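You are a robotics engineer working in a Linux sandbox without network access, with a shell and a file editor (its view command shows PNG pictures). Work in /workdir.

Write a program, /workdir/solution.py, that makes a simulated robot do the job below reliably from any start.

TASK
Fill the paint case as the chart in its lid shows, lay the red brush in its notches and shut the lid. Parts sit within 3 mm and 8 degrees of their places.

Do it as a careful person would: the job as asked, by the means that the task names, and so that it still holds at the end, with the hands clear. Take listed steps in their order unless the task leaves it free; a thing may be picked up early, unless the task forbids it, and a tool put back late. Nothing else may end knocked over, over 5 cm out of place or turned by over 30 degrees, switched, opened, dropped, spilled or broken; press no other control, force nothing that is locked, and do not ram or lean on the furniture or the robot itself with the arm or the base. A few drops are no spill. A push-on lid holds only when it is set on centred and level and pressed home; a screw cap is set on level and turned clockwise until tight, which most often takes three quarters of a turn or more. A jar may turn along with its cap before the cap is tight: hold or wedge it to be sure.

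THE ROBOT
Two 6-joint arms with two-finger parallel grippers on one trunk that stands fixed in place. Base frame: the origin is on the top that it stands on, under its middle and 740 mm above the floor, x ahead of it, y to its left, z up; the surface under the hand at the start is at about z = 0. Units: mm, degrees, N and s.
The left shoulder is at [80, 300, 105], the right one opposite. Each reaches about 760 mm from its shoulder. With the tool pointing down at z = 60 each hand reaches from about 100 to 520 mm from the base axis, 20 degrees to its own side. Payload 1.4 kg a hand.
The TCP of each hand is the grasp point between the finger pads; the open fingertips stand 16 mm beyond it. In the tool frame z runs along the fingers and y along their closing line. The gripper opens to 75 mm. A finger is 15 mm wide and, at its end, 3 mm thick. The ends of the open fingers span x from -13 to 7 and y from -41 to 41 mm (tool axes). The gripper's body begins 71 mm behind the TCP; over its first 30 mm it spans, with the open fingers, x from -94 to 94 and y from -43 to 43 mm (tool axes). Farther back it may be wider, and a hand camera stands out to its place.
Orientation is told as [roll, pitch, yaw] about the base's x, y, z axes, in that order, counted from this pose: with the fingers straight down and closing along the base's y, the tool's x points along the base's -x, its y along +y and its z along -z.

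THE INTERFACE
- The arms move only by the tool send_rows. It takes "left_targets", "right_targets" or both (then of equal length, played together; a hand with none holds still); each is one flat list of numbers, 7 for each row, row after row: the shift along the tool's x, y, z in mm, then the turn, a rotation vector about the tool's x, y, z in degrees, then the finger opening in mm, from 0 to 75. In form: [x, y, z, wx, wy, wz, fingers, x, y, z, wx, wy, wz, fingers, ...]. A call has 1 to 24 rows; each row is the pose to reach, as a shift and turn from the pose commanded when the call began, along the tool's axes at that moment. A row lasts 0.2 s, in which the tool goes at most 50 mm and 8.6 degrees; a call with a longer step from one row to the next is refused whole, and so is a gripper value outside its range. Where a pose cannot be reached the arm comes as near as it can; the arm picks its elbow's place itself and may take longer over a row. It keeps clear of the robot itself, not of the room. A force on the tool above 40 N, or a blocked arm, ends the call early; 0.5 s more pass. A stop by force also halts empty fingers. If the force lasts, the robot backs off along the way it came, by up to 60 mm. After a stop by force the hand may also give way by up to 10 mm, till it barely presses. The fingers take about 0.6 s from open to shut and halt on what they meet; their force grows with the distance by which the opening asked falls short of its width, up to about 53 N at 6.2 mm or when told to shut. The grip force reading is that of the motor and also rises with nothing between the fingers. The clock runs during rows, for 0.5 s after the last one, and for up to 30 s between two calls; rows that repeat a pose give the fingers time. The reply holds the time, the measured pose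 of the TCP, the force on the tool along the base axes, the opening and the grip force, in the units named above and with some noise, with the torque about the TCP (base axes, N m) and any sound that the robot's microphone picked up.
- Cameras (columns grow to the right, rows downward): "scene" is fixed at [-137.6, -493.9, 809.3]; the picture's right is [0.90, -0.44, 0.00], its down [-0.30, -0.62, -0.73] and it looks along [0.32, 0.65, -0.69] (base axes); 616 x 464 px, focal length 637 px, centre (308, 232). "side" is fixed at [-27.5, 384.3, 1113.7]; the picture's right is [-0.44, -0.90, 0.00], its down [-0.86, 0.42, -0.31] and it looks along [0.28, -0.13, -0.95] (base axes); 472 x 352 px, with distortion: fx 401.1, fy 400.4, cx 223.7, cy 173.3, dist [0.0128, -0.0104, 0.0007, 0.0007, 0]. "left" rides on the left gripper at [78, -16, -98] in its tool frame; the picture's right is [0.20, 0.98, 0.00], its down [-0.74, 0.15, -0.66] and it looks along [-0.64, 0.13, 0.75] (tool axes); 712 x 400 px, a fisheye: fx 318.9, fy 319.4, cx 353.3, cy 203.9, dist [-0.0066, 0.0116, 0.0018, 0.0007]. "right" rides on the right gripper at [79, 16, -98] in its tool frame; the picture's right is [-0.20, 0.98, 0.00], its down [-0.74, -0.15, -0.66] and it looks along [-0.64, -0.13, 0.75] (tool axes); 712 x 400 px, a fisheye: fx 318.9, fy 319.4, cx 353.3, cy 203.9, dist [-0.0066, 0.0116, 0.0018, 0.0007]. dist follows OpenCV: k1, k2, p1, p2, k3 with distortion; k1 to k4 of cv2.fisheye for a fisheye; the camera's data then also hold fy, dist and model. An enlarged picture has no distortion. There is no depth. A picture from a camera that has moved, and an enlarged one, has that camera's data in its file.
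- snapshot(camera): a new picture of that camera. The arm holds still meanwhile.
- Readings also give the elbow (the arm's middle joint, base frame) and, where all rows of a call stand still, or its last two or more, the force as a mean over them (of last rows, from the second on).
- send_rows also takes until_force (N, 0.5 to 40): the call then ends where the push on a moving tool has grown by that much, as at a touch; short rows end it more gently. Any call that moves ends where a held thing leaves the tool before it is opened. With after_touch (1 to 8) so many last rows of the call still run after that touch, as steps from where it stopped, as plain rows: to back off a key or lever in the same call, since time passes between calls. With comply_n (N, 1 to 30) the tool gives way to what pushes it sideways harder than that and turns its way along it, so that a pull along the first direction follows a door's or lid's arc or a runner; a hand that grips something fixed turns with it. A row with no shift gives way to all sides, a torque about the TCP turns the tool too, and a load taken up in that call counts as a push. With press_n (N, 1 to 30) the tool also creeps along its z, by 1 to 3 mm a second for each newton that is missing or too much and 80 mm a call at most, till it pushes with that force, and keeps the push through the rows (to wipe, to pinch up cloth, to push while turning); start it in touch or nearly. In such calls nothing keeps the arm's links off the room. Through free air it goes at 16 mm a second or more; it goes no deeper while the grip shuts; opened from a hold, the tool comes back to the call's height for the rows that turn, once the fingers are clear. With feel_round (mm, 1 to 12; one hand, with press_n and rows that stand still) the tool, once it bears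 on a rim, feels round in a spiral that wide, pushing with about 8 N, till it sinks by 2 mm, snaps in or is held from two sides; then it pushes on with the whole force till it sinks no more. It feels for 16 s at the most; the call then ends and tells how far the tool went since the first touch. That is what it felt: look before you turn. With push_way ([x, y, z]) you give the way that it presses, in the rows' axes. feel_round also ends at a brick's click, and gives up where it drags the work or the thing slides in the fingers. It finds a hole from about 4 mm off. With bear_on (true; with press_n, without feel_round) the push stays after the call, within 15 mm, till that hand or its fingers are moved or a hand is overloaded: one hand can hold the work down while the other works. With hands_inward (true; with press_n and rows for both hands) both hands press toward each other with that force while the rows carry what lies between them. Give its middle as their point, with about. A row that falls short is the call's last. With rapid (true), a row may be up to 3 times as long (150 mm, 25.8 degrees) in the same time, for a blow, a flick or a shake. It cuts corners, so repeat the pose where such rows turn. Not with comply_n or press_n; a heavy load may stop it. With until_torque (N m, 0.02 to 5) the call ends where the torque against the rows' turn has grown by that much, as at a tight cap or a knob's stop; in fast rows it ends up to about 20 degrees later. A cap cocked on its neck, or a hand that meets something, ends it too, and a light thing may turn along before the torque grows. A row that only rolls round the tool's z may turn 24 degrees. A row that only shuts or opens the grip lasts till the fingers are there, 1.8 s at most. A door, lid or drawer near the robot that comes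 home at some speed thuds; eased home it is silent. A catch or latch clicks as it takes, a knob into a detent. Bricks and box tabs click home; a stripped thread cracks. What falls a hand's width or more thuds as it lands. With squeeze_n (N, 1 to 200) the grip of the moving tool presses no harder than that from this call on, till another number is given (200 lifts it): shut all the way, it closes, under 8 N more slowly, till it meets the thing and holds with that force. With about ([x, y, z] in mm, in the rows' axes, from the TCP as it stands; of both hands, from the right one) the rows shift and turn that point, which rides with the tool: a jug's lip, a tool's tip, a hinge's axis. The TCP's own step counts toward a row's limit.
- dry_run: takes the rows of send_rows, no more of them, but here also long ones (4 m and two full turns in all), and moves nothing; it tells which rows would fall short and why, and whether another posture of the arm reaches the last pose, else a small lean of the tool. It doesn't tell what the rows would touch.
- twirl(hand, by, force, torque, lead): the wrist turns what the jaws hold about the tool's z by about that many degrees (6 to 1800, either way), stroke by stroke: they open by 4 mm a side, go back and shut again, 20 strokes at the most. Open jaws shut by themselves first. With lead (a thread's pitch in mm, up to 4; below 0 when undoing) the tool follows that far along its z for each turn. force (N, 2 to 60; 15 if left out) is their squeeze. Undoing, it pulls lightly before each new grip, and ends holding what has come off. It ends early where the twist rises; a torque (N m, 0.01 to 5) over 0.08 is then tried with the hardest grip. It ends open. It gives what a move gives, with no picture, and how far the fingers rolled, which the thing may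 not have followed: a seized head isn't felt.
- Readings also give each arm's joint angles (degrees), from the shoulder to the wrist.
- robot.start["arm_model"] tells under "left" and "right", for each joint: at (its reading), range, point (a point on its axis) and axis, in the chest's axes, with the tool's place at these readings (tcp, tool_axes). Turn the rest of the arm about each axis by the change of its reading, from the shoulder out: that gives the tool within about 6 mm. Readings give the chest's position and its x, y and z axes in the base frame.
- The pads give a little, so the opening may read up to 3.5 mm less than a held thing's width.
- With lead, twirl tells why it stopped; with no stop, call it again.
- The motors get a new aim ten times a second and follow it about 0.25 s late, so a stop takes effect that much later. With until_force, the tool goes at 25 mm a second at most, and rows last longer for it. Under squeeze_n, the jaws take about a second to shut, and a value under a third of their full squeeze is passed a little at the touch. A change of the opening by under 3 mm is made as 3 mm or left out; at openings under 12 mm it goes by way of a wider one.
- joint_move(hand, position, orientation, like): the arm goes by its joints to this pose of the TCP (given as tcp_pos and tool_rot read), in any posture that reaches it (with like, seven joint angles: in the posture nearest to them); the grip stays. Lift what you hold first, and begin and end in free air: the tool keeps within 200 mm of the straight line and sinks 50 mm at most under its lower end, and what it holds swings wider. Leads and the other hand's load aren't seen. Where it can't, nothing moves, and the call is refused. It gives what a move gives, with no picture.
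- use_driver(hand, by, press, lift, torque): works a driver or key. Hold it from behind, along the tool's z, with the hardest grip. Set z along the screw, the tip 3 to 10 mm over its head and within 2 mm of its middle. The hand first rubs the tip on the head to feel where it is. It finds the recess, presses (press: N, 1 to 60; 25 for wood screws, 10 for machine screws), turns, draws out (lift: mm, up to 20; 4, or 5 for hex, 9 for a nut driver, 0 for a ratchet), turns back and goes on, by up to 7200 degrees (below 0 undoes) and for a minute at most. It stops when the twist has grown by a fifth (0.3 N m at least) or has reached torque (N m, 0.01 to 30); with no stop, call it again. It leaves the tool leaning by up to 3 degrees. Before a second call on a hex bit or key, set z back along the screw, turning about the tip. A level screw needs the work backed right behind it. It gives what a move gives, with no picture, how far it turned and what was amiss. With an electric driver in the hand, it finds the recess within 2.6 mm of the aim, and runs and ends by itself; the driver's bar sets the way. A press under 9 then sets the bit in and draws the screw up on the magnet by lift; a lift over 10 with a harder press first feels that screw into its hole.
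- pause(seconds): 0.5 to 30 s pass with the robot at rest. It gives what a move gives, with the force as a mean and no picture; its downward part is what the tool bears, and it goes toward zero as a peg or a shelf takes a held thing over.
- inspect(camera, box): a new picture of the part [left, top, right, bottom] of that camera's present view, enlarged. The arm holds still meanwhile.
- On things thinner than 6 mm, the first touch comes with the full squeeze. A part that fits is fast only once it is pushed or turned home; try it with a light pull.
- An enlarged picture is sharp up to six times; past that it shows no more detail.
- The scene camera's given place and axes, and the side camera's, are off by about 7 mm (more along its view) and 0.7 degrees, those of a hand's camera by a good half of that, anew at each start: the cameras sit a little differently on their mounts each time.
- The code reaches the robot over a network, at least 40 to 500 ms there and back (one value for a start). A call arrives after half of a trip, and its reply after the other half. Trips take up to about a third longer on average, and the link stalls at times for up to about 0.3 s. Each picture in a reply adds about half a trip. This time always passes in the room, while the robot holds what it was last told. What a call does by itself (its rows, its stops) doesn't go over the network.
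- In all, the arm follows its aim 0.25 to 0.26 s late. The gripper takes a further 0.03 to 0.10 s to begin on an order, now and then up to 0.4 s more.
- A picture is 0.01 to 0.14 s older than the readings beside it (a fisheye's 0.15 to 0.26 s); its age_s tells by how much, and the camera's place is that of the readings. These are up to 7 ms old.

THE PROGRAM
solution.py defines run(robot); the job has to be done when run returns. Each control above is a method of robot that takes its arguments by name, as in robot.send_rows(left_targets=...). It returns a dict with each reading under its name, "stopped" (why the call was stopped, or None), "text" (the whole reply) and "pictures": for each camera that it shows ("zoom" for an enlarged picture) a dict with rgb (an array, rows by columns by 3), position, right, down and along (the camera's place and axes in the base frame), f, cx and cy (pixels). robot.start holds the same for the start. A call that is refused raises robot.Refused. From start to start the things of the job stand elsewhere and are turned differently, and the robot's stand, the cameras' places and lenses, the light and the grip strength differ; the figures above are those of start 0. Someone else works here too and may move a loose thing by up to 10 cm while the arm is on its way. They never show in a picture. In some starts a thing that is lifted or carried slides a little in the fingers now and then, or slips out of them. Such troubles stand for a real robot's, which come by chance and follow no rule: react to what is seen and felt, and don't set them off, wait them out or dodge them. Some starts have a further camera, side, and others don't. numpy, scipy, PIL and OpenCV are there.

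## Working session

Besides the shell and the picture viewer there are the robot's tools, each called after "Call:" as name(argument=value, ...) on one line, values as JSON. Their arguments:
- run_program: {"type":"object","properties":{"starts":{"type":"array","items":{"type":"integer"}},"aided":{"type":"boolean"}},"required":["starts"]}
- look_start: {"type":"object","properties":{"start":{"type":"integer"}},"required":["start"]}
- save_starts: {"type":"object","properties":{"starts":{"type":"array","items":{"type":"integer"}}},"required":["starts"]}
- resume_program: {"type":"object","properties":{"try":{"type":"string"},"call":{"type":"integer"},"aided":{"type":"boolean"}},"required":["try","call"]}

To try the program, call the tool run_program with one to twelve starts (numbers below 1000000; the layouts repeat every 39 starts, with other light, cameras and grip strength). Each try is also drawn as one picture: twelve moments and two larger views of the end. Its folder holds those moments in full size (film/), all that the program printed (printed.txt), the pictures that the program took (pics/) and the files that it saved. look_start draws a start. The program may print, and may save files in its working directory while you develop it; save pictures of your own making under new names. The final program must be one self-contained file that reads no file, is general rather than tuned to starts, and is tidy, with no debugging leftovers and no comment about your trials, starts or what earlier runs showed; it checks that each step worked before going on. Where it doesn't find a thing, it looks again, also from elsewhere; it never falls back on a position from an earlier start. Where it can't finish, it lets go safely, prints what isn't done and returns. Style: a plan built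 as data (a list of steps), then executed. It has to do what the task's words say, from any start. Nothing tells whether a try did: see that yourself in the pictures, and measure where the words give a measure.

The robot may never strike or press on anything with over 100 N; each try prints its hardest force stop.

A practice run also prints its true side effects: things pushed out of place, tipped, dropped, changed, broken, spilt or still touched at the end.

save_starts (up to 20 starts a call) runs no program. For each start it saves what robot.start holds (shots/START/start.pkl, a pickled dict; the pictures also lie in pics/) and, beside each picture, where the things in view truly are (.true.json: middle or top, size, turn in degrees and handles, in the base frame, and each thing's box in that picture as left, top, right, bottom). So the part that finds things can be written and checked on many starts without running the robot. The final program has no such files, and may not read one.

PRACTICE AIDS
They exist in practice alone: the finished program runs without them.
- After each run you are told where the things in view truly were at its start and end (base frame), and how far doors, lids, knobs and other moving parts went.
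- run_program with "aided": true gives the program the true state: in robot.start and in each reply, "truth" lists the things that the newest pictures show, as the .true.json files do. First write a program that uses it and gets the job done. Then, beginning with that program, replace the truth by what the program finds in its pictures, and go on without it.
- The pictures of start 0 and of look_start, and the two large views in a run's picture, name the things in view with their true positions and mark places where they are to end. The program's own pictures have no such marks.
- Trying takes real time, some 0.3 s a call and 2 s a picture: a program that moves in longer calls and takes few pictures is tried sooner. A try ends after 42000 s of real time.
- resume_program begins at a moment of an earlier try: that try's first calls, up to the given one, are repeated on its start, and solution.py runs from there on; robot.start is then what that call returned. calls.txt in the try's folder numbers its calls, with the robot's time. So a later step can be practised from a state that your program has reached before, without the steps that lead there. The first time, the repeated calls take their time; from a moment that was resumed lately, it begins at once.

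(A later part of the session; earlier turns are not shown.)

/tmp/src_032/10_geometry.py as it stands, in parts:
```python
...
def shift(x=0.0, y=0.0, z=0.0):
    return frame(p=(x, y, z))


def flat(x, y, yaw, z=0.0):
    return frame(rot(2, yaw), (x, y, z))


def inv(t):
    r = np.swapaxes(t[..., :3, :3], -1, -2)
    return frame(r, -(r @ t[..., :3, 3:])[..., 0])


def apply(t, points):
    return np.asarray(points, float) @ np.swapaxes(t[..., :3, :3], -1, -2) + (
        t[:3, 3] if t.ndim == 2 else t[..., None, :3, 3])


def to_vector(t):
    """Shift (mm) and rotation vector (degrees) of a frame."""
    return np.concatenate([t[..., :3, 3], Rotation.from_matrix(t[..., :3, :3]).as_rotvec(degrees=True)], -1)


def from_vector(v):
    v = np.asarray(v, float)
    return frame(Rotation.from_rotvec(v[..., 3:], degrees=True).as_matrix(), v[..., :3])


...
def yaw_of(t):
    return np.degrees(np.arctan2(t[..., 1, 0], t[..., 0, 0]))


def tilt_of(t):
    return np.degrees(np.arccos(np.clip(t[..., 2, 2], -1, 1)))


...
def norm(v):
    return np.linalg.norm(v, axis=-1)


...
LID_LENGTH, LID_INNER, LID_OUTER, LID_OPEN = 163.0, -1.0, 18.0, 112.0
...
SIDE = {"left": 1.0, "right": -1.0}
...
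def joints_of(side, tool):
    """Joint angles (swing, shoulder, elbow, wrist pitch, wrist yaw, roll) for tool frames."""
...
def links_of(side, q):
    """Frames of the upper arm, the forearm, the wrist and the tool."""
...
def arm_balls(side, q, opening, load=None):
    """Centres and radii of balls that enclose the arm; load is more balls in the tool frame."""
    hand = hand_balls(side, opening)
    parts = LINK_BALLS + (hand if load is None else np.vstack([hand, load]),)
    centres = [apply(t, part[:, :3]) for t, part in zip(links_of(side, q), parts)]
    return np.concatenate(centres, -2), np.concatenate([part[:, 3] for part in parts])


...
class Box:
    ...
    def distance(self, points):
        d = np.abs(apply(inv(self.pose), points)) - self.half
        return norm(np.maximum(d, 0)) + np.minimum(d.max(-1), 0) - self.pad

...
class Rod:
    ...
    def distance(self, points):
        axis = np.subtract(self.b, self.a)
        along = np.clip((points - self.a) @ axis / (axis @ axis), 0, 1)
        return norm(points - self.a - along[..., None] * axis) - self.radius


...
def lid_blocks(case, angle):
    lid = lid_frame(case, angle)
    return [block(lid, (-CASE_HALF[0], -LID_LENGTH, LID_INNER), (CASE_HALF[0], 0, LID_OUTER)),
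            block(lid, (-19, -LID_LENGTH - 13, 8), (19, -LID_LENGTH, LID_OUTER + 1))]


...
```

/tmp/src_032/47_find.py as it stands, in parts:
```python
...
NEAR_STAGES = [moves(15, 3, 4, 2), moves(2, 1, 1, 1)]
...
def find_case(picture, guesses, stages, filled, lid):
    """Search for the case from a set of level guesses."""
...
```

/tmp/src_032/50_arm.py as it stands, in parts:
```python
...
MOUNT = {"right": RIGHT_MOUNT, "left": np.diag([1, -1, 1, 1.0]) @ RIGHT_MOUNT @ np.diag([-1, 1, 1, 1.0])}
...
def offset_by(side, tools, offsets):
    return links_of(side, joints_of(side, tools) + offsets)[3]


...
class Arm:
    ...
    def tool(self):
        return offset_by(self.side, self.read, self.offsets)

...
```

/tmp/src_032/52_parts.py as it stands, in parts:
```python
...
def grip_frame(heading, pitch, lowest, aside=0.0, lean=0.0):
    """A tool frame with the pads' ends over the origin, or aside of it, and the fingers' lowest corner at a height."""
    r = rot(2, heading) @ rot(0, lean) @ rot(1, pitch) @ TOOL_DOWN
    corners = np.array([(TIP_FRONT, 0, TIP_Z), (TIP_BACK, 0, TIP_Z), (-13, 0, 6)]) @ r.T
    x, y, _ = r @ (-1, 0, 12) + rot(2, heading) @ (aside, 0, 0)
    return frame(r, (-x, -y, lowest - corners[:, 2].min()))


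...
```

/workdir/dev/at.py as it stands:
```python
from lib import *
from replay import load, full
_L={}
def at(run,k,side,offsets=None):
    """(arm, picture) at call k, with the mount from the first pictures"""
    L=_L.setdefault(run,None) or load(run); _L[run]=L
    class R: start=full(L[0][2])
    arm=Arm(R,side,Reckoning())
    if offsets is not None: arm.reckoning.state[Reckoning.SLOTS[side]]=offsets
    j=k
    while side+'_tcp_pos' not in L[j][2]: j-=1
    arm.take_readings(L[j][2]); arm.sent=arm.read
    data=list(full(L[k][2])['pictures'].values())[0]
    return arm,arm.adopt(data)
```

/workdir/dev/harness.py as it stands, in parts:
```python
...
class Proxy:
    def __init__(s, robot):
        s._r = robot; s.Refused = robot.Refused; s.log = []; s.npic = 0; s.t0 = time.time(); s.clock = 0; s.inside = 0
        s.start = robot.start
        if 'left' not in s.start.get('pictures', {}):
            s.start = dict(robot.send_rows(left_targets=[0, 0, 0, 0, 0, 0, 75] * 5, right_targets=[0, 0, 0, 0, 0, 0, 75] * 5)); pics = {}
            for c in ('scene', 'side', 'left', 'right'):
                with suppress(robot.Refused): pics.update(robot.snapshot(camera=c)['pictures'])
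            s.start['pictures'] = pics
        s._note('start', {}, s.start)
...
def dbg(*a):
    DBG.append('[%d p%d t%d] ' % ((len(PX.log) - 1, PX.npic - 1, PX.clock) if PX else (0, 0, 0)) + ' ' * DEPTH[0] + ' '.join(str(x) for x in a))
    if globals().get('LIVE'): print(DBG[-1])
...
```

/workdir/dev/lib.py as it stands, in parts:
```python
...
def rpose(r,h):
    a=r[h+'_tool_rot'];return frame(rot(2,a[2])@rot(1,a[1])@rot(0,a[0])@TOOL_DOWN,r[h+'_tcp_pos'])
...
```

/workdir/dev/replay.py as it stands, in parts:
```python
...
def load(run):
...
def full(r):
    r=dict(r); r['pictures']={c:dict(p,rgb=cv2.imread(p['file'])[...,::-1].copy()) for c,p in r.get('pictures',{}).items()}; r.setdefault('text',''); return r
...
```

View /workdir/view/m.png

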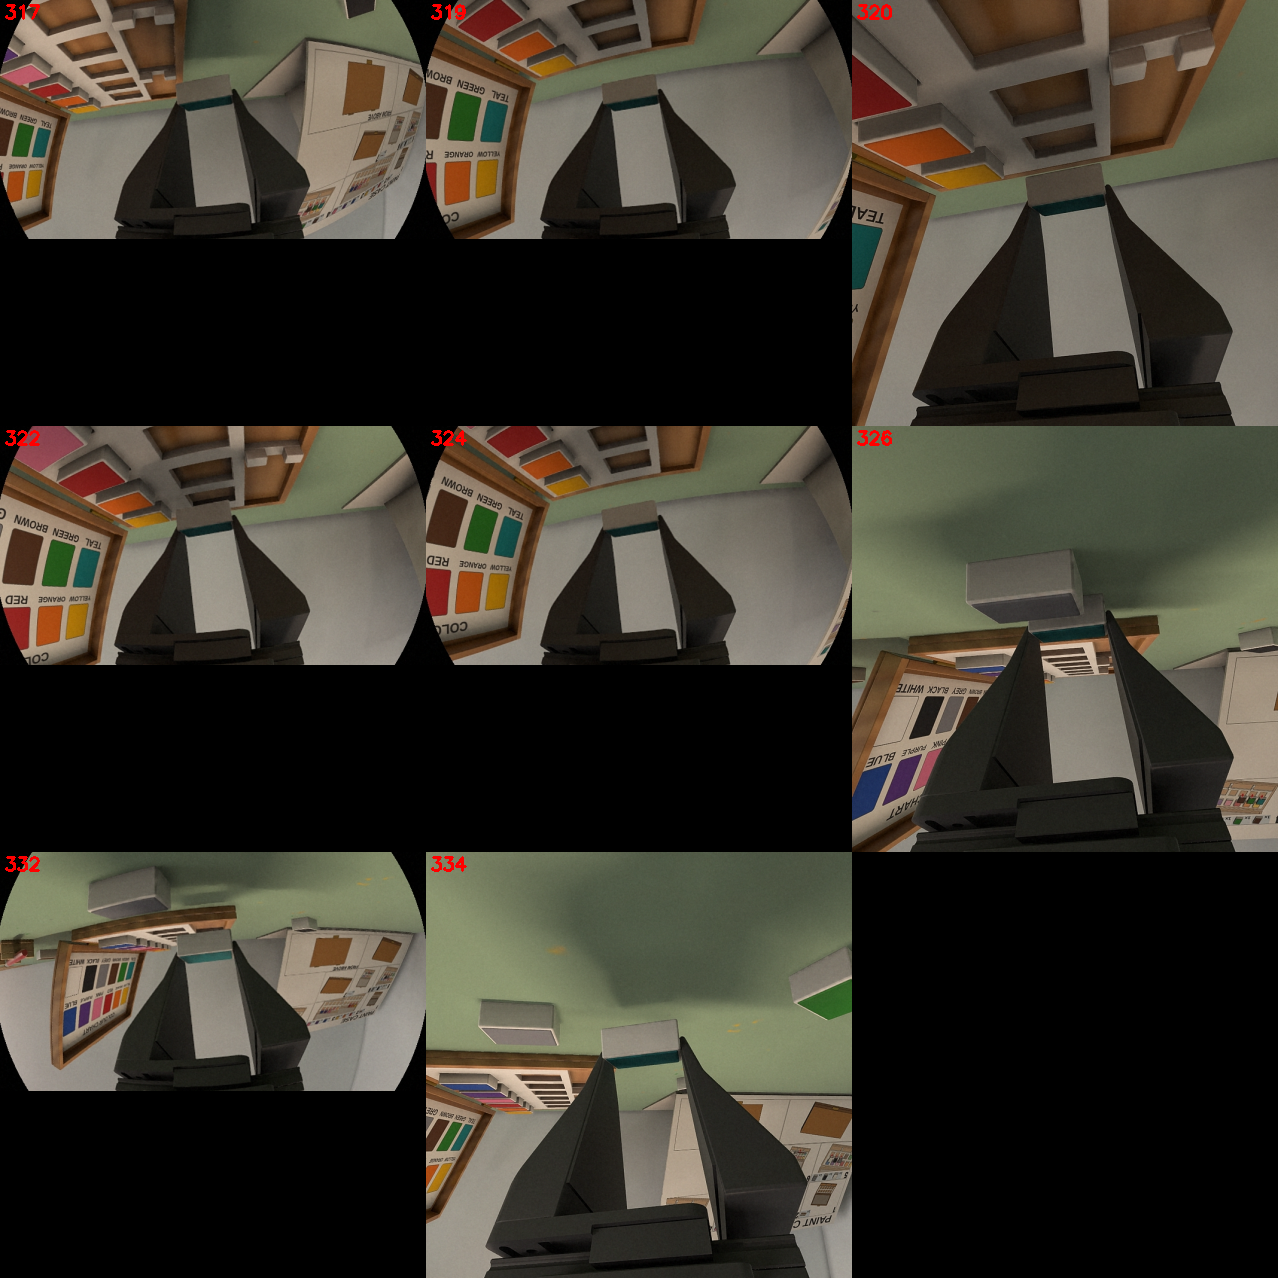

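```bash
cd /workdir; sed -n 155,262p src/10_geometry.py; cat > dev/t34.py <<'E'
from at import *
from at import _L
np.set_printoptions(precision=1,suppress=True)
for p in (-40,40): print(p,(grip_frame(0,p,7.)@MOUNT['right'])[:3,3])
l=[l for l in open('/workdir/runs/032_start56/dbg.txt') if l.startswith('[324 ') and 'pic right' in l][0]
off=np.array(l[l.rindex('[')+1:l.rindex(']')].split(),float); print(off)
for k in (317,319,322,324):
    arm,p=at('32_56',k,'right',off)
    fit=find_case(p,(flat(521,-67,-179)@shift(-19,-8))[None],NEAR_STAGES,{k:None for k in range(6)},LID_OPEN)
    if fit: print(k,fit.share,to_vector(fit.pose)[:3],yaw_of(fit.pose),tilt_of(fit.pose),'tcp in case',apply(inv(fit.pose),arm.tool[:3,3]),arm.tool[:3,3])
L=_L['32_56']
T=np.reshape(L[325][1]['right_targets'],(-1,7))
start=arm.read
for r in T:
    t=offset_by('right',start@from_vector(r[:6]),off)
    c,rad=arm_balls('right',joints_of('right',t),35,None)
    i=np.argmin(c[:,2]-rad); d=[(b.distance(c)-rad) for b in lid_blocks(flat(541,-59,-178),112)]
    print(t[:3,3],'low',c[i],rad[i],'lid %.0f'%min(x.min() for x in d),c[np.argmin(d[0])])
E
cd dev; OMP_NUM_THREADS=1 python t34.py
```

```text
SIDE = {"left": 1.0, "right": -1.0}
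UPPER_ARM, FOREARM, WRIST_LINK = 264.0, (245.0, 60.0), 74.0
WRIST_IN_TOOL = np.array([-44.0, 0.0, -166.3])
FLANGE = np.array([[0.0, 0.0, 1.0], [0.0, 1.0, 0.0], [-1.0, 0.0, 0.0]])
JOINT_LOW = np.array([-140.0, -80.0, 14.0, -88.0, -88.0, -118.0])
JOINT_HIGH = np.array([140.0, 118.0, 175.0, 88.0, 88.0, 118.0])
TIP_Z, TIP_FRONT, TIP_BACK = 16.0, 6.5, -4.5


def arm_base(side):
    return np.array([60.0, 300.0 * SIDE[side], 105.0])


def joints_of(side, tool):
    """Joint angles (swing, shoulder, elbow, wrist pitch, wrist yaw, roll) for tool frames."""
    r = tool[..., :3, :3]
    w = tool[..., :3, 3] + r @ WRIST_IN_TOOL - arm_base(side)
    swing = np.degrees(np.arctan2(w[..., 1], w[..., 0]))
    m = rot(2, -swing) @ r @ FLANGE.T
    yaw = np.degrees(np.arcsin(np.clip(m[..., 1, 0], -1, 1)))
    pitch = np.degrees(np.arctan2(-m[..., 2, 0], m[..., 0, 0]))
    m = rot(2, -yaw) @ rot(1, -pitch) @ m
    roll = np.degrees(np.arctan2(m[..., 2, 1], m[..., 1, 1]))
    out = np.hypot(w[..., 0], w[..., 1]) - 20 - WRIST_LINK * np.cos(np.radians(pitch))
    up = w[..., 2] + WRIST_LINK * np.sin(np.radians(pitch))
    span = np.hypot(out, up)
    cosine = (UPPER_ARM ** 2 + span ** 2 - np.hypot(*FOREARM) ** 2) / (2 * UPPER_ARM * span)
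    shoulder = np.arctan2(out, up) - np.arccos(np.clip(cosine, -1, 1))
    fore = np.degrees(np.arctan2(UPPER_ARM * np.cos(shoulder) - up, out - UPPER_ARM * np.sin(shoulder))
                      + np.arctan2(FOREARM[1], FOREARM[0]))
    shoulder = np.degrees(shoulder)
    elbow = fore - shoulder + 90 - 300 * np.maximum(cosine - 1, 0)
    return np.stack([swing, shoulder, elbow, pitch - fore, yaw, roll], -1)


def links_of(side, q):
    """Frames of the upper arm, the forearm, the wrist and the tool."""
    upper = frame(rot(2, q[..., 0]), arm_base(side)) @ frame(rot(1, q[..., 1]), (20, 0, 0))
    fore = upper @ frame(rot(1, q[..., 2] - 90), (0, 0, UPPER_ARM))
    wrist = fore @ frame(rot(1, q[..., 3]), (FOREARM[0], 0, FOREARM[1]))
    tool = wrist @ frame(rot(2, q[..., 4]) @ rot(0, q[..., 5]) @ FLANGE, (WRIST_LINK, 0, 0))
    return upper, fore, wrist, tool @ shift(*-WRIST_IN_TOOL)


def joint_room(q):
    return np.minimum(q - JOINT_LOW, JOINT_HIGH - q).min(-1)


def balls(points, radius):
    points = np.asarray(points, float).reshape(-1, 3)
    return np.column_stack([points, np.full(len(points), float(radius))])


LINK_BALLS = (
    balls(line((0, 0, 90), (0, 0, UPPER_ARM), 45), 44),
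    np.vstack([balls((0, 0, 40), 50), balls(line((50, 0, 60), (200, 0, 60), 40), 38),
               balls((FOREARM[0], 0, FOREARM[1]), 50)]),
    np.vstack([balls([(45, 0, 0), (74, 0, 0)], 40), balls([(72, 0, 50), (72, 0, 78)], 43)]),
)
# A finger's sections: z, its front and back x, and its thickness there.
FINGER = np.array([(15.5, 6.8, -5, 2.2), (6, 7, -12.5, 4), (-4, 7, -20.5, 6), (-15, 7.5, -30, 8.5), (-27, 11, -50, 14),
                   (-37, 13, -72, 18), (-45, 14, -96, 22), (-58, 15, -96, 26), (-70, 15, -96, 26)], float)
FINGER_POINTS = np.vstack([line((front, y, z), (back, y, z), 6 if z > 0 else 22)
                           for z, front, back, thick in FINGER for y in ((0, thick) if z > -20 else (thick,))])


def hand_balls(side, opening):
    fingers = [(FINGER_POINTS + (0, opening / 2, 0)) * (1, s, 1) for s in (1, -1)]
    camera = np.array([86.0, -17.0 * SIDE[side], -106.0])
    return np.vstack([
        balls(fingers, 0),
        balls(grid((-82, -44, -6), (-32, 0, 32), (-68,)), 15),
        balls((-84, 0, -88), 20),
        balls(line((-44, 0, -85), (-44, 0, -160), 25), 32),
        balls(line((0, camera[1] / 3, -108), camera, 18), 9),
        balls(camera, 21),
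    ])


def arm_balls(side, q, opening, load=None):
    """Centres and radii of balls that enclose the arm; load is more balls in the tool frame."""
    hand = hand_balls(side, opening)
    parts = LINK_BALLS + (hand if load is None else np.vstack([hand, load]),)
    centres = [apply(t, part[:, :3]) for t, part in zip(links_of(side, q), parts)]
    return np.concatenate(centres, -2), np.concatenate([part[:, 3] for part in parts])


# ---------------------------------------------------------------------------
# Obstacles
# ---------------------------------------------------------------------------

@dataclass
class Box:
    pose: np.ndarray
    half: np.ndarray
    pad: float = 0.0

    @property
    def top(self):
        return self.pose[2, 3] + np.abs(self.pose[2, :3]) @ self.half + self.pad

    def distance(self, points):
        d = np.abs(apply(inv(self.pose), points)) - self.half
        return norm(np.maximum(d, 0)) + np.minimum(d.max(-1), 0) - self.pad

    def blocks(self, points, eye):
        """Whether the box stands between the points and the eye."""
-40 [-131.5   16.2   47.9]
40 [  9.7  16.2 147.5]
[ 1.8 -0.7 -0.4 -6.  -0.7  1.8]
319 0.9361405 [538.5 -45.8   0.4] -178.06672736361944 1.6198061120753935 tcp in case [-81.8 -18.4  73.5] [617.6 -25.2  76.2]
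324 0.9559904 [536.1 -46.5  -3.3] -177.84620678868143 0.6035582982437608 tcp in case [-71.9 -11.6  81.8] [606.8 -31.9  79.2]
[588.4 -25.3  77.5] low [592.2  -5.5  61. ] 0.0 lid 102 [541.8 -70.9 112.5]
[569.7 -19.3  75.7] low [573.2   0.5  59.3] 0.0 lid 107 [523.7 -65.4 110.9]
[550.8 -13.9  73.9] low [554.1   5.9  57.5] 0.0 lid 111 [505.4 -60.6 109.2]
[531.7  -9.3  72.1] low [534.7  10.6  55.7] 0.0 lid 115 [486.8 -56.4 107.5]
[512.4  -5.3  70.3] low [515.2  14.6  53.8] 0.0 lid 118 [468.2 -52.9 105.7]
[493.   -2.1  68.5] low [495.5  17.8  52. ] 0.0 lid 121 [449.3 -50.2 104. ]
[473.5   0.4  66.6] low [475.7  20.3  50.1] 0.0 lid 122 [430.4 -48.2 102.3]
[453.8   2.1  64.7] low [455.9  22.1  48.2] 0.0 lid 124 [411.4 -46.9 100.5]
[434.1   3.   62.9] low [435.9  23.   46.3] 0.0 lid 126 [400.7 -41.4  89.2]
[414.4   3.1  60.9] low [415.9  23.   44.4] 0.0 lid 130 [381.6 -41.7  87.4]
[394.7   2.3  59. ] low [395.9  22.3  42.5] 0.0 lid 133 [402.4 -16.6  42.9]
[375.    0.7  57.1] low [376.   20.7  40.5] 0.0 lid 135 [382.9 -18.1  41. ]
[355.4  -1.7  55.1] low [356.1  18.3  38.5] 0.0 lid 139 [368.  -19.5  42.7]
[355.4  -1.7  55.1] low [356.1  18.3  38.5] 0.0 lid 139 [368.  -19.5  42.7]
```

```bash
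cd /workdir; python - <<'E'
import sys; sys.path.insert(0,'dev')
from replay import *
L=load('32_56')
for k in (322,324,326,332,334):
    r=L[k][2]; p=list(r['pictures'].values())[0]
    print(k,L[k][0],L[k][1],os.path.basename(p['file']),np.round(p['position']),np.round(p['along'],2),p.get('age_s'))
    print('   ',[(t['name'][6:],t['centre'],t.get('yaw'),t.get('tilt')) for t in r['truth'] if t['name'] in('paint pan','paint case') and 280<t['centre'][0]<620 and abs(t['centre'][1]+20)<60])
print(L[325][2]['right_tcp_pos'],L[325][2]['right_ft_force'],L[323][2]['right_ft_force'],L[327][2]['right_ft_force'],L[328][2]['right_ft_force'])
cv2.imwrite('view/m.png',cv2.imread(L[326][2]['pictures']['zoom']['file']))
E
```

```text
322 snapshot {'camera': 'right'} 364_right.png [475. -46.  80.] [ 0.96 -0.11 -0.25] 0.232
    [('case', [521.0, -67.0, 9.0], -179.0, 0), ('pan', [597.0, -55.0, 34.0], -179.0, 3), ('pan', [314.0, -50.0, 8.0], 6.0, 0)]
324 snapshot {'camera': 'right'} 366_right.png [472. -48.  97.] [ 0.96 -0.11 -0.26] 0.233
    [('case', [521.0, -67.0, 9.0], -179.0, 0), ('pan', [601.0, -52.0, 70.0], -179.0, 0), ('pan', [314.0, -50.0, 8.0], 6.0, 0)]
326 inspect {'camera': 'right', 'box': [156, 2, 536, 382]} 368_zoom.png [238. -27.  74.] [ 0.98  0.01 -0.19] 0.232
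    [('case', [505.0, -61.0, 9.0], -176.0, 0), ('pan', [346.0, -38.0, 8.0], -174.0, 3), ('pan', [314.0, -50.0, 8.0], 6.0, 0)]
332 snapshot {'camera': 'right'} 374_right.png [231. -33.  39.] [1.   0.06 0.05] 0.232
    [('case', [505.0, -61.0, 9.0], -176.0, 0), ('pan', [360.0, -13.0, 35.0], -170.0, 14), ('pan', [314.0, -50.0, 8.0], 6.0, 0)]
334 inspect {'camera': 'right', 'box': [156, 2, 536, 382]} 377_zoom.png [170. -42.  79.] [ 0.91  0.3  -0.28] 0.236
    [('case', [505.0, -61.0, 9.0], -176.0, 0), ('pan', [283.0, 10.0, 28.0], -155.0, 5), ('pan', [314.0, -50.0, 8.0], 6.0, 0)]
[364.8, -22.7, 48.3] [-2.0, -1.9, 1.1] [8.9, 5.5, 1.0] [-3.5, -1.6, 9.1] [-6.8, -3.1, 14.9]
```

```bash
cd /workdir; cat > dev/t35.py <<'E'
"""fit offsets + play + sag per start/arm from held pans' truth"""
from lib import *
from replay import load
from scipy.optimize import least_squares
np.set_printoptions(precision=1,suppress=True)
def data(run,side):
    L=load(run); Q=[]; S=[]; r0=L[0][2]; read=rpose(r0,side); sent=read; w=75
    Q.append(joints_of(side,read))
    for n,a,r in L[1:]:
        if n=='send_rows':
            t=a.get(side+'_targets'); read=rpose(r,side); w=r[side+'_width']
            if t:
                T=sent@from_vector(np.reshape(t,(-1,7))[:,:6]); q=joints_of(side,T); qe=joints_of(side,read)
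                lag=to_vector(inv(read)@T[-1]); sent=read if r['stopped'] or norm(lag[:3])>25 or norm(lag[3:])>8 else T[-1]
                q0=Q[-1]; c0=joints_of(side,T[0]) if len(Q)==1 else last
                f=np.linspace(0,1,len(q)+1)[1:,None]
                Q+=list(q+(1-f)*(q0-c0)+f*(qe-q[-1])); last=joints_of(side,sent); shut=t[-1]==0
        elif r.get('truth') and 33<w<37 and shut:
            P=[t for t in r['truth'] if t['name']=='paint pan']
            p=apply(read,(0,0,15)); t=min(P,key=lambda t:norm(p-t['centre'])) if P else None
            if t and norm(p-t['centre'])<60 and t['centre'][2]>24: S.append((len(Q)-1,*t['centre']))
    return np.array(Q),np.array(S)
def states(Q,b):
    d=np.zeros(6); out=np.zeros_like(Q); D=np.diff(Q,axis=0,prepend=Q[:1])
    for i in range(len(Q)): d=np.clip(d-D[i],-b,b); out[i]=d
    return out
for run in sys.argv[1:]:
  for side in SIDE:
    try: Q,S=data(run,side)
    except Exception as e: print(run,side,e); continue
    if len(S)<18: continue
    I=S[:,0].astype(int)
    def res(x,play=True):
        q=Q[I]+x[:6]+(states(Q,np.abs(x[6:12]))[I] if play else 0)
        return np.r_[(apply(links_of(side,q)[3],[(0,0,15)])[:,0]-S[:,1:]).ravel(),x[:6]*.7,(x[6:12]-.5)*1.5]
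    a=least_squares(res,np.r_[np.zeros(6),np.full(6,.5)],args=(False,)); b=least_squares(res,np.r_[a.x[:6],np.full(6,.7)],diff_step=.05,max_nfev=15)
    ra,rb=a.fun[:-12].reshape(-1,3),b.fun[:-12].reshape(-1,3)
    print(run,side,len(S),'plain rms',ra.std(0),'maxz %.0f'%ra[:,2].max(),'| play rms',rb.std(0),'maxz %.0f'%rb[:,2].max(),'off',b.x[:6],'play',np.abs(b.x[6:12]))
E
cd dev; export OMP_NUM_THREADS=1; python t35.py 32_56 32_41 32_53 > /tmp/o1 & python t35.py 32_57 32_62 32_102; wait; cat /tmp/o1
```

```text
32_57 left 33 plain rms [1.4 2.8 2. ] maxz 4 | play rms [1.6 2.7 1.6] maxz 3 off [-1.3  1.6 -1.   1.8  6.1  1. ] play [0.3 0.2 0.2 0.2 0.  0.7]
32_62 left 30 plain rms [1.8 0.9 1.5] maxz 3 | play rms [1.8 1.2 1.3] maxz 2 off [-0.6 -0.   1.  -1.3  0.7 -0.4] play [0.6 0.1 0.1 0.1 0.4 0.5]
32_62 right 26 plain rms [1.1 1.6 0.8] maxz 1 | play rms [1.  1.5 0.8] maxz 1 off [-1.3  0.2  0.9 -0.5  0.9  0.5] play [0.1 0.1 0.3 0.  0.2 0.3]
32_102 left 56 plain rms [1.9 1.4 1.1] maxz 3 | play rms [1.8 1.4 1.1] maxz 3 off [-0.8 -0.7  1.2 -1.7  1.2  0.3] play [0.1 0.  0.  0.1 0.1 0.1]
32_56 left 19 plain rms [1.5 1.2 1. ] maxz 2 | play rms [1.4 1.  0.8] maxz 1 off [ 0.2  1.3 -0.1  1.7  0.6 -1.6] play [0.1 0.1 0.  0.  0.2 0. ]
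32_56 right 72 plain rms [2.6 3.3 3.9] maxz 11 | play rms [2.6 3.2 3.9] maxz 11 off [ 0.6 -0.6  0.7 -0.6  0.7  0.7] play [0.1 0.  0.1 0.1 0.  0.1]
32_41 left 58 plain rms [0.9 2.3 2.8] maxz 6 | play rms [1.2 2.  2.6] maxz 6 off [-0.1  2.5 -1.6  1.6  1.2  3.5] play [0.1 0.  0.1 0.1 0.4 0.1]
32_53 right 32 plain rms [1.3 2.7 2. ] maxz 4 | play rms [1.1 2.1 1.8] maxz 4 off [-0.3 -0.4  0.6 -1.   0.6  1.5] play [0.2 0.  0.1 0.2 0.9 0. ]
```

```bash
cd /workdir/dev; cat > t36.py <<'E'
from lib import *
from replay import load
np.set_printoptions(precision=0,suppress=True)
L=load(sys.argv[1]); side=sys.argv[2]; w=75; out=[]
for k,(n,a,r) in enumerate(L):
    if n=='send_rows':
        read=rpose(r,side); w=r[side+'_width']; rr=r
        if a.get(side+'_targets'): shut=a[side+'_targets'][-1]==0
    elif k and r.get('truth') and 33<w<37 and shut and int(sys.argv[3])<=k<=int(sys.argv[4]):
        P=[t for t in r['truth'] if t['name']=='paint pan']; p=apply(read,(0,0,15)); t=min(P,key=lambda t:norm(p-t['centre']))
        print(k,'read',p,'err',t['centre']-p,'tilt',t['tilt'],'q',np.array(rr[side+'_joint angles'])[[0,1,3,4,5,6]],'F',np.array(rr[side+'_ft_force']))
E
python t36.py 32_56 right 40 110 | awk 'NR%2'; python t36.py 32_56 right 300 430 | awk 'NR<14||NR%3==0'
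```

```text
52 read [ 504. -110.   41.] err [-6.  8.  3.] tilt 1 q [ 29.  28.  91.  31. 111.  25.] F [-4. -2.  0.]
55 read [ 607. -119.   41.] err [-6.  5.  4.] tilt 0 q [ 21.  48.  58.  40. 104.  15.] F [-8. -3. -2.]
59 read [ 618. -108.   20.] err [-7.  5.  5.] tilt 7 q [ 21.  45.  72.  22. 101.  16.] F [ 8.  4. -0.]
66 read [ 619. -113.   15.] err [-5.  3.  5.] tilt 2 q [ 22.  50.  60.  33. 104.  15.] F [-9. -5.  1.]
70 read [ 616. -107.   23.] err [-6.  6.  5.] tilt 7 q [ 22.  45.  71.  23. 102.  16.] F [7. 4. 1.]
77 read [ 615. -112.   14.] err [-7.  6.  5.] tilt 8 q [ 21.  43.  76.  18. 101.  15.] F [8. 4. 0.]
92 read [ 141. -173.   47.] err [ 3.  0. -9.] tilt 1 q [ 12.  -6. 138.  69.  66.  52.] F [ 2.  0. -0.]
317 read [533.  20.  45.] err [-7.  7.  2.] tilt 1 q [ 37.  44.  63.  36. 101.  13.] F [-6. -4. -2.]
319 read [613. -53.  43.] err [-6.  5.  5.] tilt 1 q [ 28.  60.  35.  51. 106.  18.] F [10.  5.  2.]
320 read [613. -53.  43.] err [-10.   4.  -2.] tilt 1 q [ 28.  60.  35.  51. 106.  18.] F [10.  5.  2.]
322 read [605. -58.  33.] err [-8.  3.  1.] tilt 3 q [ 28.  62.  33.  54. 107.  19.] F [0. 0. 1.]
324 read [601. -61.  47.] err [ 0.  9. 23.] tilt 0 q [ 28.  64.  24.  62. 107.  19.] F [9. 6. 1.]
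326 read [374. -22.  37.] err [-28. -16. -29.] tilt 3 q [ 50.  16. 109.  26. 117.  32.] F [-2. -2.  1.]
332 read [370. -23.  32.] err [-10.  10.   3.] tilt 14 q [ 55.  12. 122.   8. 128.  27.] F [ 1.  0. -4.]
334 read [293.  -1.  28.] err [-10.  11.   0.] tilt 5 q [ 60.  11. 115.  29. 112.  24.] F [-2. -4.  0.]
376 read [528. -15.  34.] err [-6.  7.  2.] tilt 1 q [ 36.  42.  70.  36. 108.  21.] F [ 5.  3. -0.]
378 read [527. -18.  43.] err [-6.  9.  2.] tilt 2 q [ 35.  42.  67.  39. 108.  20.] F [2. 3. 1.]
380 read [594. -51.  33.] err [-5.  4.  4.] tilt 1 q [ 28.  54.  48.  45. 106.  18.] F [-6. -3. -1.]
381 read [594. -51.  33.] err [-5.  4.  3.] tilt 1 q [ 28.  54.  48.  45. 106.  18.] F [-6. -3. -1.]
383 read [597. -43.  18.] err [-7.  7.  5.] tilt 7 q [ 29.  47.  67.  26. 104.  19.] F [10.  6. -1.]
390 read [596. -48.  14.] err [-6.  7.  6.] tilt 9 q [ 28.  45.  72.  20. 104.  19.] F [ 8.  5. -0.]
396 read [597. -44.  20.] err [-7.  7.  5.] tilt 7 q [ 29.  47.  68.  25. 105.  19.] F [7. 5. 0.]
405 read [601. -46.  15.] err [-5.  5.  5.] tilt 2 q [ 29.  54.  54.  36. 106.  18.] F [-7. -5.  3.]
411 read [598. -45.  20.] err [-6.  6.  6.] tilt 7 q [ 28.  47.  68.  24. 104.  19.] F [ 3.  3. -1.]
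419 read [600. -48.  15.] err [-5.  6.  5.] tilt 1 q [ 29.  54.  54.  37. 107.  18.] F [3. 3. 7.]
425 read [599. -45.  19.] err [-7.  6.  6.] tilt 8 q [ 28.  46.  69.  23. 104.  19.] F [6. 4. 0.]
```

```bash
cd /workdir/dev; cat > t37.py <<'E'
from lib import *
from replay import load
import glob
np.set_printoptions(precision=1,suppress=True)
for run in sys.argv[1:]:
  L=load(run); read={s:rpose(L[0][2],s) for s in SIDE}; M={}
  for s in SIDE:
    p=L[0][2]['pictures'][s]; M[s]=apply(inv(read[s]),np.array(p['position'],float))
  for k,(n,a,r) in enumerate(L):
    if n=='send_rows': read={s:rpose(r,s) for s in SIDE}; rr=r
    elif k and a.get('camera') in SIDE:
        s=a['camera']; p=list(r['pictures'].values())[0]; d=p['position']-apply(read[s],M[s])
        if norm(d)>2.0: print(run,k,s,d,np.array(rr[s+'_joint angles']).round(),L[k-1][0])
E
python t37.py 32_56 32_41 32_53 32_57 32_62 32_102; sed -n '316,330p' ../runs/032_start56/calls.txt | cut -c1-200
```

```text
32_56 29 right [-2.1 -0.2  0.3] [  1.  14.   0.  83.  81.  80. -59.] send_rows
32_56 35 right [-2.7 -1.4 -1.1] [  -7.  -17.    0.  122.   45.   76. -110.] send_rows
32_56 102 right [-2.6 -2.5  0.6] [ 38. -24.   0. 133.  79.  61. -99.] send_rows
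32_56 104 right [-2.6 -3.   0.6] [ 38. -21.   0. 141.  67.  60. -99.] send_rows
32_56 138 right [-2.4 -1.3 -0.1] [ 58. -12.   0. 131.  64.  90. -52.] send_rows
32_56 143 right [-2.6 -1.6  0.3] [ 58. -12.   0. 132.  64.  90. -52.] send_rows
32_56 145 right [-2.6 -1.7  0.7] [ 31. -26.   0. 134.  68.  61. -76.] send_rows
32_56 147 right [-2.4 -1.9  0.6] [ 32. -24.   0. 143.  57.  60. -75.] send_rows
32_56 263 right [-2.8 -2.   0.3] [ 76.  26.   0.  80.  70.  82. -51.] send_rows
32_56 265 right [-2.7 -2.2  0.6] [ 76.  28.   0.  88.  61.  82. -51.] send_rows
32_56 309 right [-2.7 -0.9  0.8] [ 72.   7.   0. 113.  24.  81. -12.] send_rows
32_56 311 right [-2.6 -0.9  0.8] [ 72.  13.   0. 117.  15.  80. -13.] send_rows
32_56 320 right [-1.5 -0.1 -1.3] [ 28.  60.   0.  35.  51. 106.  18.] snapshot
32_56 326 right [-2.5 -1.   0.6] [ 50.  16.   0. 109.  26. 117.  32.] send_rows
32_56 346 right [-3.  -2.8  0.1] [ 60.  24.   0.  89.  60.  87. -83.] send_rows
32_56 347 right [-3.  -2.9  0.1] [ 60.  24.   0.  89.  60.  87. -83.] snapshot
32_56 352 right [-2.4 -2.8 -0.4] [ 65.  21.   0.  91.  52. 103. -90.] send_rows
32_56 353 right [-2.5 -2.8 -0.4] [ 65.  21.   0.  91.  52. 103. -90.] snapshot
32_56 358 right [-2.2 -0.5  0. ] [ 52.  40.   0.  63.  75.  91. -23.] send_rows
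32_56 359 right [-2.2 -0.5  0. ] [ 52.  40.   0.  63.  75.  91. -23.] snapshot
32_56 583 right [-2.4 -0.7  0.4] [ 37.  13.   0. 103.  47.  69. -42.] send_rows
32_56 585 right [-2.4 -0.8  0.6] [ 38.  16.   0. 108.  38.  69. -42.] send_rows
32_56 674 right [-2.6 -2.2  0.9] [ 25.  17.   0. 104.  64.  47. -88.] send_rows
32_56 679 right [-2.5 -2.1  0.5] [ 26.  17.   0. 103.  64.  48. -87.] send_rows
32_56 681 right [-2.6 -1.6  0.4] [ 42.  16.   0.  95.  69.  80. -71.] send_rows
32_56 683 right [-2.4 -1.8  0.4] [ 42.  19.   0. 102.  60.  80. -70.] send_rows
32_56 715 right [ 1.  -2.   0.8] [ -2.   7.   0. 114.  48.  83.  62.] send_rows
32_56 717 right [ 1.5 -1.7  0.6] [ -3.   9.   0. 117.  44.  83.  62.] send_rows
32_56 733 right [-2.3 -2.   0.6] [ 40. -16.   0. 130.  70.  60. -92.] send_rows
32_56 734 right [-2.3 -2.   0.6] [ 40. -16.   0. 130.  70.  60. -92.] snapshot
32_56 736 right [-2.3 -2.5  0.7] [ 40. -14.   0. 139.  60.  60. -91.] send_rows
32_41 22 right [ 3.3 -0.1 -0.2] [ 63.   6.   0.  93.  81.  81. -76.] send_rows
32_41 24 right [3.4 0.7 0.1] [129. -30.   0. 124.  65. 101. -37.] send_rows
32_41 28 right [3.4 0.4 0. ] [119. -36.   0. 125.  64. 110. -36.] send_rows
32_41 34 right [3.  1.8 0.2] [ 97. -48.   0. 126.  75.  78. -96.] send_rows
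32_41 46 right [ 2.5 -0.9 -0.1] [ 58.  -0.   0.  88.  78.  82. -32.] send_rows
32_41 96 right [ 1.6 -1.1 -0.8] [70. 21.  0. 91. 35. 92.  8.] send_rows
32_41 108 right [ 1.1 -1.3 -1.2] [58. 33.  0. 86. 22. 85.  6.] send_rows
32_41 110 right [ 1.6 -1.  -1.2] [60. 38.  0. 78. 31. 90.  6.] send_rows
32_41 113 right [ 1.4 -1.3 -0.9] [60. 36.  0. 73. 37. 90.  6.] send_rows
32_41 174 right [ 1.  -1.3 -1.2] [129. -21.   0. 132.  62. 127.  84.] send_rows
32_41 185 right [ 1.5 -0.8 -1. ] [ 64.   9.   0. 115.  14.  95.   9.] snapshot
32_41 187 right [ 1.1 -0.9 -1.6] [ 61.   6.   0. 127.  -2.  89.   8.] send_rows
32_41 189 right [ 1.6 -0.6 -1.5] [ 62.   6.   0. 127.  -2.  90.   8.] send_rows
32_41 193 right [ 1.4 -0.8 -1.4] [ 60.   6.   0. 130.  -5.  88.   8.] send_rows
32_41 195 right [ 1.2 -0.7 -1.5] [ 60.   6.   0. 130.  -6.  88.   8.] send_rows
32_41 197 right [ 1.4 -0.7 -1.6] [ 60.   6.   0. 130.  -6.  88.   8.] send_rows
32_41 199 right [ 1.3 -1.1 -1.2] [ 63.  11.   0. 122.   5.  93.   7.] send_rows
32_41 202 right [ 1.4 -0.8 -1.2] [ 63.   8.   0. 118.  11.  93.   7.] send_rows
32_41 381 right [ 0.4  2.  -0.1] [  4. -23.   0. 140.  58.  97.  81.] send_rows
32_53 430 right [-0.7  2.1 -0.1] [ 50.  35.   0.  86.  71. 108. -56.] send_rows
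32_53 815 right [-2.   0.2 -0.1] [  3. -27.   0. 137.  71.  81.  87.] send_rows
32_57 18 right [ 1.8 -1.9 -0.2] [ 59.  19.   0.  86.  61.  96. -45.] send_rows
32_57 22 right [ 2.8 -1.  -0.2] [ 94. -22.   0. 111.  76.  92. -59.] send_rows
32_57 26 right [ 1.1 -1.7  0. ] [ 17.  51.   0.  34.  59. 108. -71.] send_rows
32_57 43 right [-1.9 -0.5 -3.7] [ 25.  62.   0.  25.  50. 102.  31.] snapshot
32_57 55 right [ 2.3 -1.7  0.4] [  16.   34.    0.   64.   61.   93. -107.] send_rows
32_57 56 right [ 2.3 -1.7  0.5] [  16.   34.    0.   64.   61.   93. -107.] snapshot
32_57 57 right [ 2.3 -1.7  0.5] [  16.   34.    0.   64.   61.   93. -107.] inspect
32_57 61 right [ 0.   0.3 -2.7] [11. 52.  0. 26. 75. 74. 51.] snapshot
32_57 66 right [ 1.3 -1.4 -0.8] [ -8.  29.   0.  89.  58.  48. -90.] send_rows
32_57 72 right [ 2.2 -1.3 -0.9] [ 44.  32.   0.  78.  44.  54. -53.] send_rows
32_57 74 right [ 1.8 -1.3 -1.2] [ 52.  46.   0.  58.  40.  63. -34.] send_rows
32_57 75 right [ 1.8 -1.2 -1.1] [ 52.  46.   0.  58.  40.  63. -34.] snapshot
32_57 77 right [ 1.5 -1.2 -1.3] [ 51.  39.   0.  79.  19.  62. -33.] send_rows
32_57 79 right [ 1.6 -1.2 -0.9] [ 51.  40.   0.  78.  19.  61. -34.] send_rows
32_57 84 right [ 1.7 -1.5 -1.5] [ 51.  38.   0.  83.  14.  61. -34.] send_rows
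32_57 86 right [ 1.5 -1.8 -1.1] [ 51.  46.   0.  66.  32.  62. -33.] send_rows
32_57 89 right [ 1.9 -1.3 -1.1] [ 51.  46.   0.  60.  39.  62. -33.] send_rows
32_57 91 right [ 1.5 -1.9 -0.1] [ 31.  38.   0.  48.  77. 106. -63.] send_rows
32_57 197 right [ 1.9 -1.8 -0.3] [ 48.  43.   0.  58.  61.  74. -42.] send_rows
32_57 198 right [ 1.9 -1.8 -0.3] [ 48.  43.   0.  58.  61.  74. -42.] snapshot
32_57 200 right [ 1.7 -1.4 -1. ] [ 48.  36.   0.  77.  44.  72. -44.] send_rows
32_57 202 right [ 1.5 -1.8 -0.7] [ 48.  36.   0.  77.  43.  73. -43.] send_rows
32_57 207 right [ 1.7 -1.7 -0.6] [ 48.  34.   0.  82.  38.  73. -43.] send_rows
32_57 211 right [ 1.6 -1.9 -0.7] [ 48.  42.   0.  68.  52.  73. -43.] send_rows
32_57 214 right [ 1.8 -1.6 -0.5] [ 48.  41.   0.  62.  60.  74. -43.] send_rows
32_57 241 right [ 1.6 -1.8 -0.5] [ 47.  45.   0.  55.  70.  80. -44.] send_rows
32_57 242 right [ 1.6 -1.8 -0.5] [ 47.  45.   0.  55.  70.  80. -44.] snapshot
32_57 244 right [ 1.7 -1.8 -0.4] [ 47.  36.   0.  74.  53.  78. -46.] send_rows
32_57 246 right [ 1.4 -1.6 -0.3] [ 47.  37.   0.  74.  52.  79. -45.] send_rows
32_57 250 right [ 1.7 -1.5 -0.4] [ 47.  35.   0.  78.  49.  79. -45.] send_rows
32_57 252 right [ 1.5 -1.9 -0.4] [ 47.  44.   0.  63.  62.  80. -45.] send_rows
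32_57 255 right [ 1.5 -1.9 -0.4] [ 47.  44.   0.  57.  69.  80. -45.] send_rows
32_57 446 right [ 2.3 -1.6 -0.3] [ 28.   9.   0. 102.  65.  77. -80.] send_rows
32_57 448 right [ 2.  -1.5 -0.3] [ 27.  12.   0. 108.  56.  77. -82.] send_rows
32_57 454 right [ 1.6 -1.6 -0.3] [ 50.  29.   0.  82.  60.  80. -48.] send_rows
32_57 456 right [ 1.3 -1.7 -0.2] [ 61.  40.   0.  65.  64.  82. -31.] send_rows
32_57 459 right [ 1.5 -1.4 -0.2] [ 61.  38.   0.  72.  59.  82. -31.] send_rows
32_57 461 right [ 1.6 -1.9 -0.2] [ 61.  39.   0.  72.  58.  82. -31.] send_rows
32_57 467 right [ 1.2 -1.6 -0. ] [ 61.  39.   0.  67.  63.  82. -31.] send_rows
32_57 469 right [ 1.5 -1.6 -0.3] [ 61.  38.   0.  64.  66.  82. -31.] send_rows
32_57 496 right [ 1.4 -1.8 -0.2] [ 45.  48.   0.  27.  84. 104. -50.] send_rows
32_62 41 right [-2.6  0.6 -0. ] [ 62.   9.   0.  83.  82.  96. -31.] send_rows
32_62 43 right [-3.2 -1.5  0.3] [ 79.  17.   0.  80.  55.  68. -80.] send_rows
32_62 45 right [-3.2  0.4 -0.1] [ 78.  -0.   0. 104.  54. 106. -44.] send_rows
32_62 47 right [-3.1  0.1  0. ] [ 86. -15.   0. 109.  70.  91. -18.] send_rows
32_62 49 right [-3.   0.6 -0.2] [ 88. -12.   0.  99.  70. 113. -18.] send_rows
32_62 51 right [-3.4 -0.4  0. ] [ 75. -10.   0. 109.  46.  89. -59.] send_rows
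32_62 54 right [-0.5 -2.1  0.6] [-2. 23.  0. 72. 57. 91. 62.] send_rows
32_62 71 right [-2.2  0.7  0.2] [  3.  14.   0.  80.  77.  75. -76.] send_rows
32_62 75 right [-0.7 -2.6  0.4] [  0.  -4.   0. 119.  65.  79.  73.] send_rows
32_62 77 right [-0.4 -2.5 -0.1] [ -0.  -1.   0. 126.  55.  78.  75.] send_rows
32_62 83 right [-0.5 -2.8  0.1] [-53.  -7.   0. 130.  65.  85.  19.] send_rows
32_62 90 right [-0.1 -2.6  0.1] [-54.  -7.   0. 131.  63.  85.  19.] send_rows
32_62 103 right [-1.  -3.  -0.8] [-56.   3.   0. 129.  67.  66.  45.] send_rows
32_62 110 right [-0.9 -3.  -0.8] [-56.   4.   0. 129.  66.  66.  45.] send_rows
32_62 112 right [-1.1 -2.7 -0.9] [-56.   2.   0. 127.  70.  66.  45.] send_rows
32_62 121 right [-2.2  0.7  0.1] [ 12.  29.   0.  75.  60.  85. -64.] send_rows
32_62 123 right [-2.9  0.2 -0.1] [ 20.  41.   0.  57.  64.  82. -81.] send_rows
32_62 151 right [-0.1 -2.4 -0.3] [-52.  -9.   0. 125.  72.  86.  20.] send_rows
32_62 153 right [-0.2 -2.3 -0.2] [-53.  -6.   0. 132.  62.  85.  19.] send_rows
32_62 208 right [-1.1 -2.9  0.1] [-41.  -1.   0. 115.  65.  89.  53.] send_rows
32_62 210 right [-0.8 -3.   0. ] [-42.   2.   0. 122.  55.  88.  53.] send_rows
32_62 319 right [-1.1 -2.9  0.2] [-37. -17.   0. 128.  67.  89.  68.] send_rows
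32_62 321 right [-0.8 -2.9 -0. ] [-37. -15.   0. 137.  57.  88.  69.] send_rows
32_62 330 right [-2.6  0.6 -0.1] [ 48.  32.   0.  78.  68.  89. -41.] send_rows
32_62 331 right [-2.6  0.6 -0.2] [ 48.  32.   0.  78.  68.  89. -41.] snapshot
32_62 333 right [-2.4  0.8 -0. ] [ 48.  26.   0.  91.  55.  89. -42.] send_rows
32_62 335 right [-2.5  0.9  0.1] [ 49.  26.   0.  91.  54.  90. -41.] send_rows
32_62 339 right [-2.4  0.5  0.2] [ 50.  24.   0.  95.  50.  90. -41.] send_rows
32_62 341 right [-2.5  0.6 -0. ] [ 50.  23.   0.  96.  50.  91. -41.] send_rows
32_62 343 right [-2.5  0.6  0.3] [ 48.  32.   0.  85.  61.  89. -41.] send_rows
32_62 346 right [-2.5  0.5  0.1] [ 48.  31.   0.  80.  69.  89. -41.] send_rows
32_62 379 right [-1.6  0.5  1.1] [ 20.  38.   0.  78.  28.  66. -30.] send_rows
32_62 405 right [-3.2 -0.7 -0.4] [ 54.  10.   0.  95.  62.  93. -92.] send_rows
32_62 406 right [-3.2 -0.7 -0.3] [ 54.  10.   0.  95.  62.  93. -92.] snapshot
32_62 408 right [-1.8  0.7  0.7] [ 52.  19.   0.  91.  63.  73. -31.] send_rows
32_62 409 right [-1.8  0.7  0.7] [ 52.  19.   0.  91.  63.  73. -31.] snapshot
32_62 426 left [ 0.7 -2.1 -0.1] [  83.   15.    0.  118.   35.  121. -102.] send_rows
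32_62 479 right [-2.6  0.2  1.2] [ -9.  15.   0.  97.  70.  49. -98.] send_rows
32_62 480 right [-2.6  0.1  1.3] [ -9.  15.   0.  97.  70.  49. -98.] snapshot
32_62 482 right [-2.5  0.1  1.2] [ -8.  17.   0. 104.  61.  48. -98.] send_rows
32_62 570 right [-2.5  0.2  0.1] [ 43. -30.   0. 115.  60.  92. -53.] send_rows
32_102 24 right [ 1.4  1.8 -0.4] [ 57. -11.   0. 110.  70.  79. -22.] send_rows
32_102 28 right [-0.9  3.3 -0.1] [  84.   -8.    0.  115.   64.   90. -104.] send_rows
32_102 30 right [0.8 3.3 0.2] [ 79.  19.   0.  84.  76.  86. -51.] send_rows
32_102 32 right [ 1.   2.1 -0.8] [ 52.  -8.   0. 115.  79.  56. -28.] send_rows
32_102 34 right [1.2 2.3 0.3] [ 92.  -2.   0. 105.  76. 107.   8.] send_rows
32_102 36 right [1.2 1.8 0.2] [ 72. -11.   0. 118.  72. 102.   0.] send_rows
32_102 40 right [1.4 1.9 0.4] [ 79.  26.   0.  85.  81. 105.  -4.] send_rows
32_102 42 right [0.5 3.1 1.1] [ 86.  -8.   0. 112.  42. 102. -51.] send_rows
32_102 74 right [-2.   0.5 -0.1] [ 41. -17.   0. 133.  69. 108. 103.] send_rows
32_102 94 right [ 1.4  2.2 -0.1] [ 32.  12.   0. 100.  65.  80. -49.] send_rows
32_102 95 right [ 1.5  2.2 -0.1] [ 32.  12.   0. 100.  65.  80. -49.] snapshot
32_102 97 right [ 1.6  2.1 -0.1] [ 33.  15.   0. 106.  56.  81. -49.] send_rows
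32_102 602 right [1.3 2.  0.2] [ 14.  14.   0.  93.  54.  58. -69.] send_rows
32_102 604 right [1.1 2.8 0.2] [  16.   49.    0.   46.   83.   47. -104.] send_rows
32_102 605 right [1.1 2.8 0. ] [  16.   49.    0.   46.   83.   47. -104.] snapshot
32_102 607 right [1.  2.9 0.6] [  16.   53.    0.   50.   77.   46. -106.] send_rows
316 513.2 s send_rows
317 513.2 s snapshot
318 516.0 s send_rows
319 516.0 s snapshot
320 518.6 s inspect
321 520.3 s send_rows
322 520.4 s snapshot
323 522.5 s send_rows
324 522.6 s snapshot
325 528.3 s send_rows
326 528.4 s inspect
327 531.7 s send_rows
328 533.0 s send_rows
329 534.6 s send_rows
330 535.5 s send_rows
```

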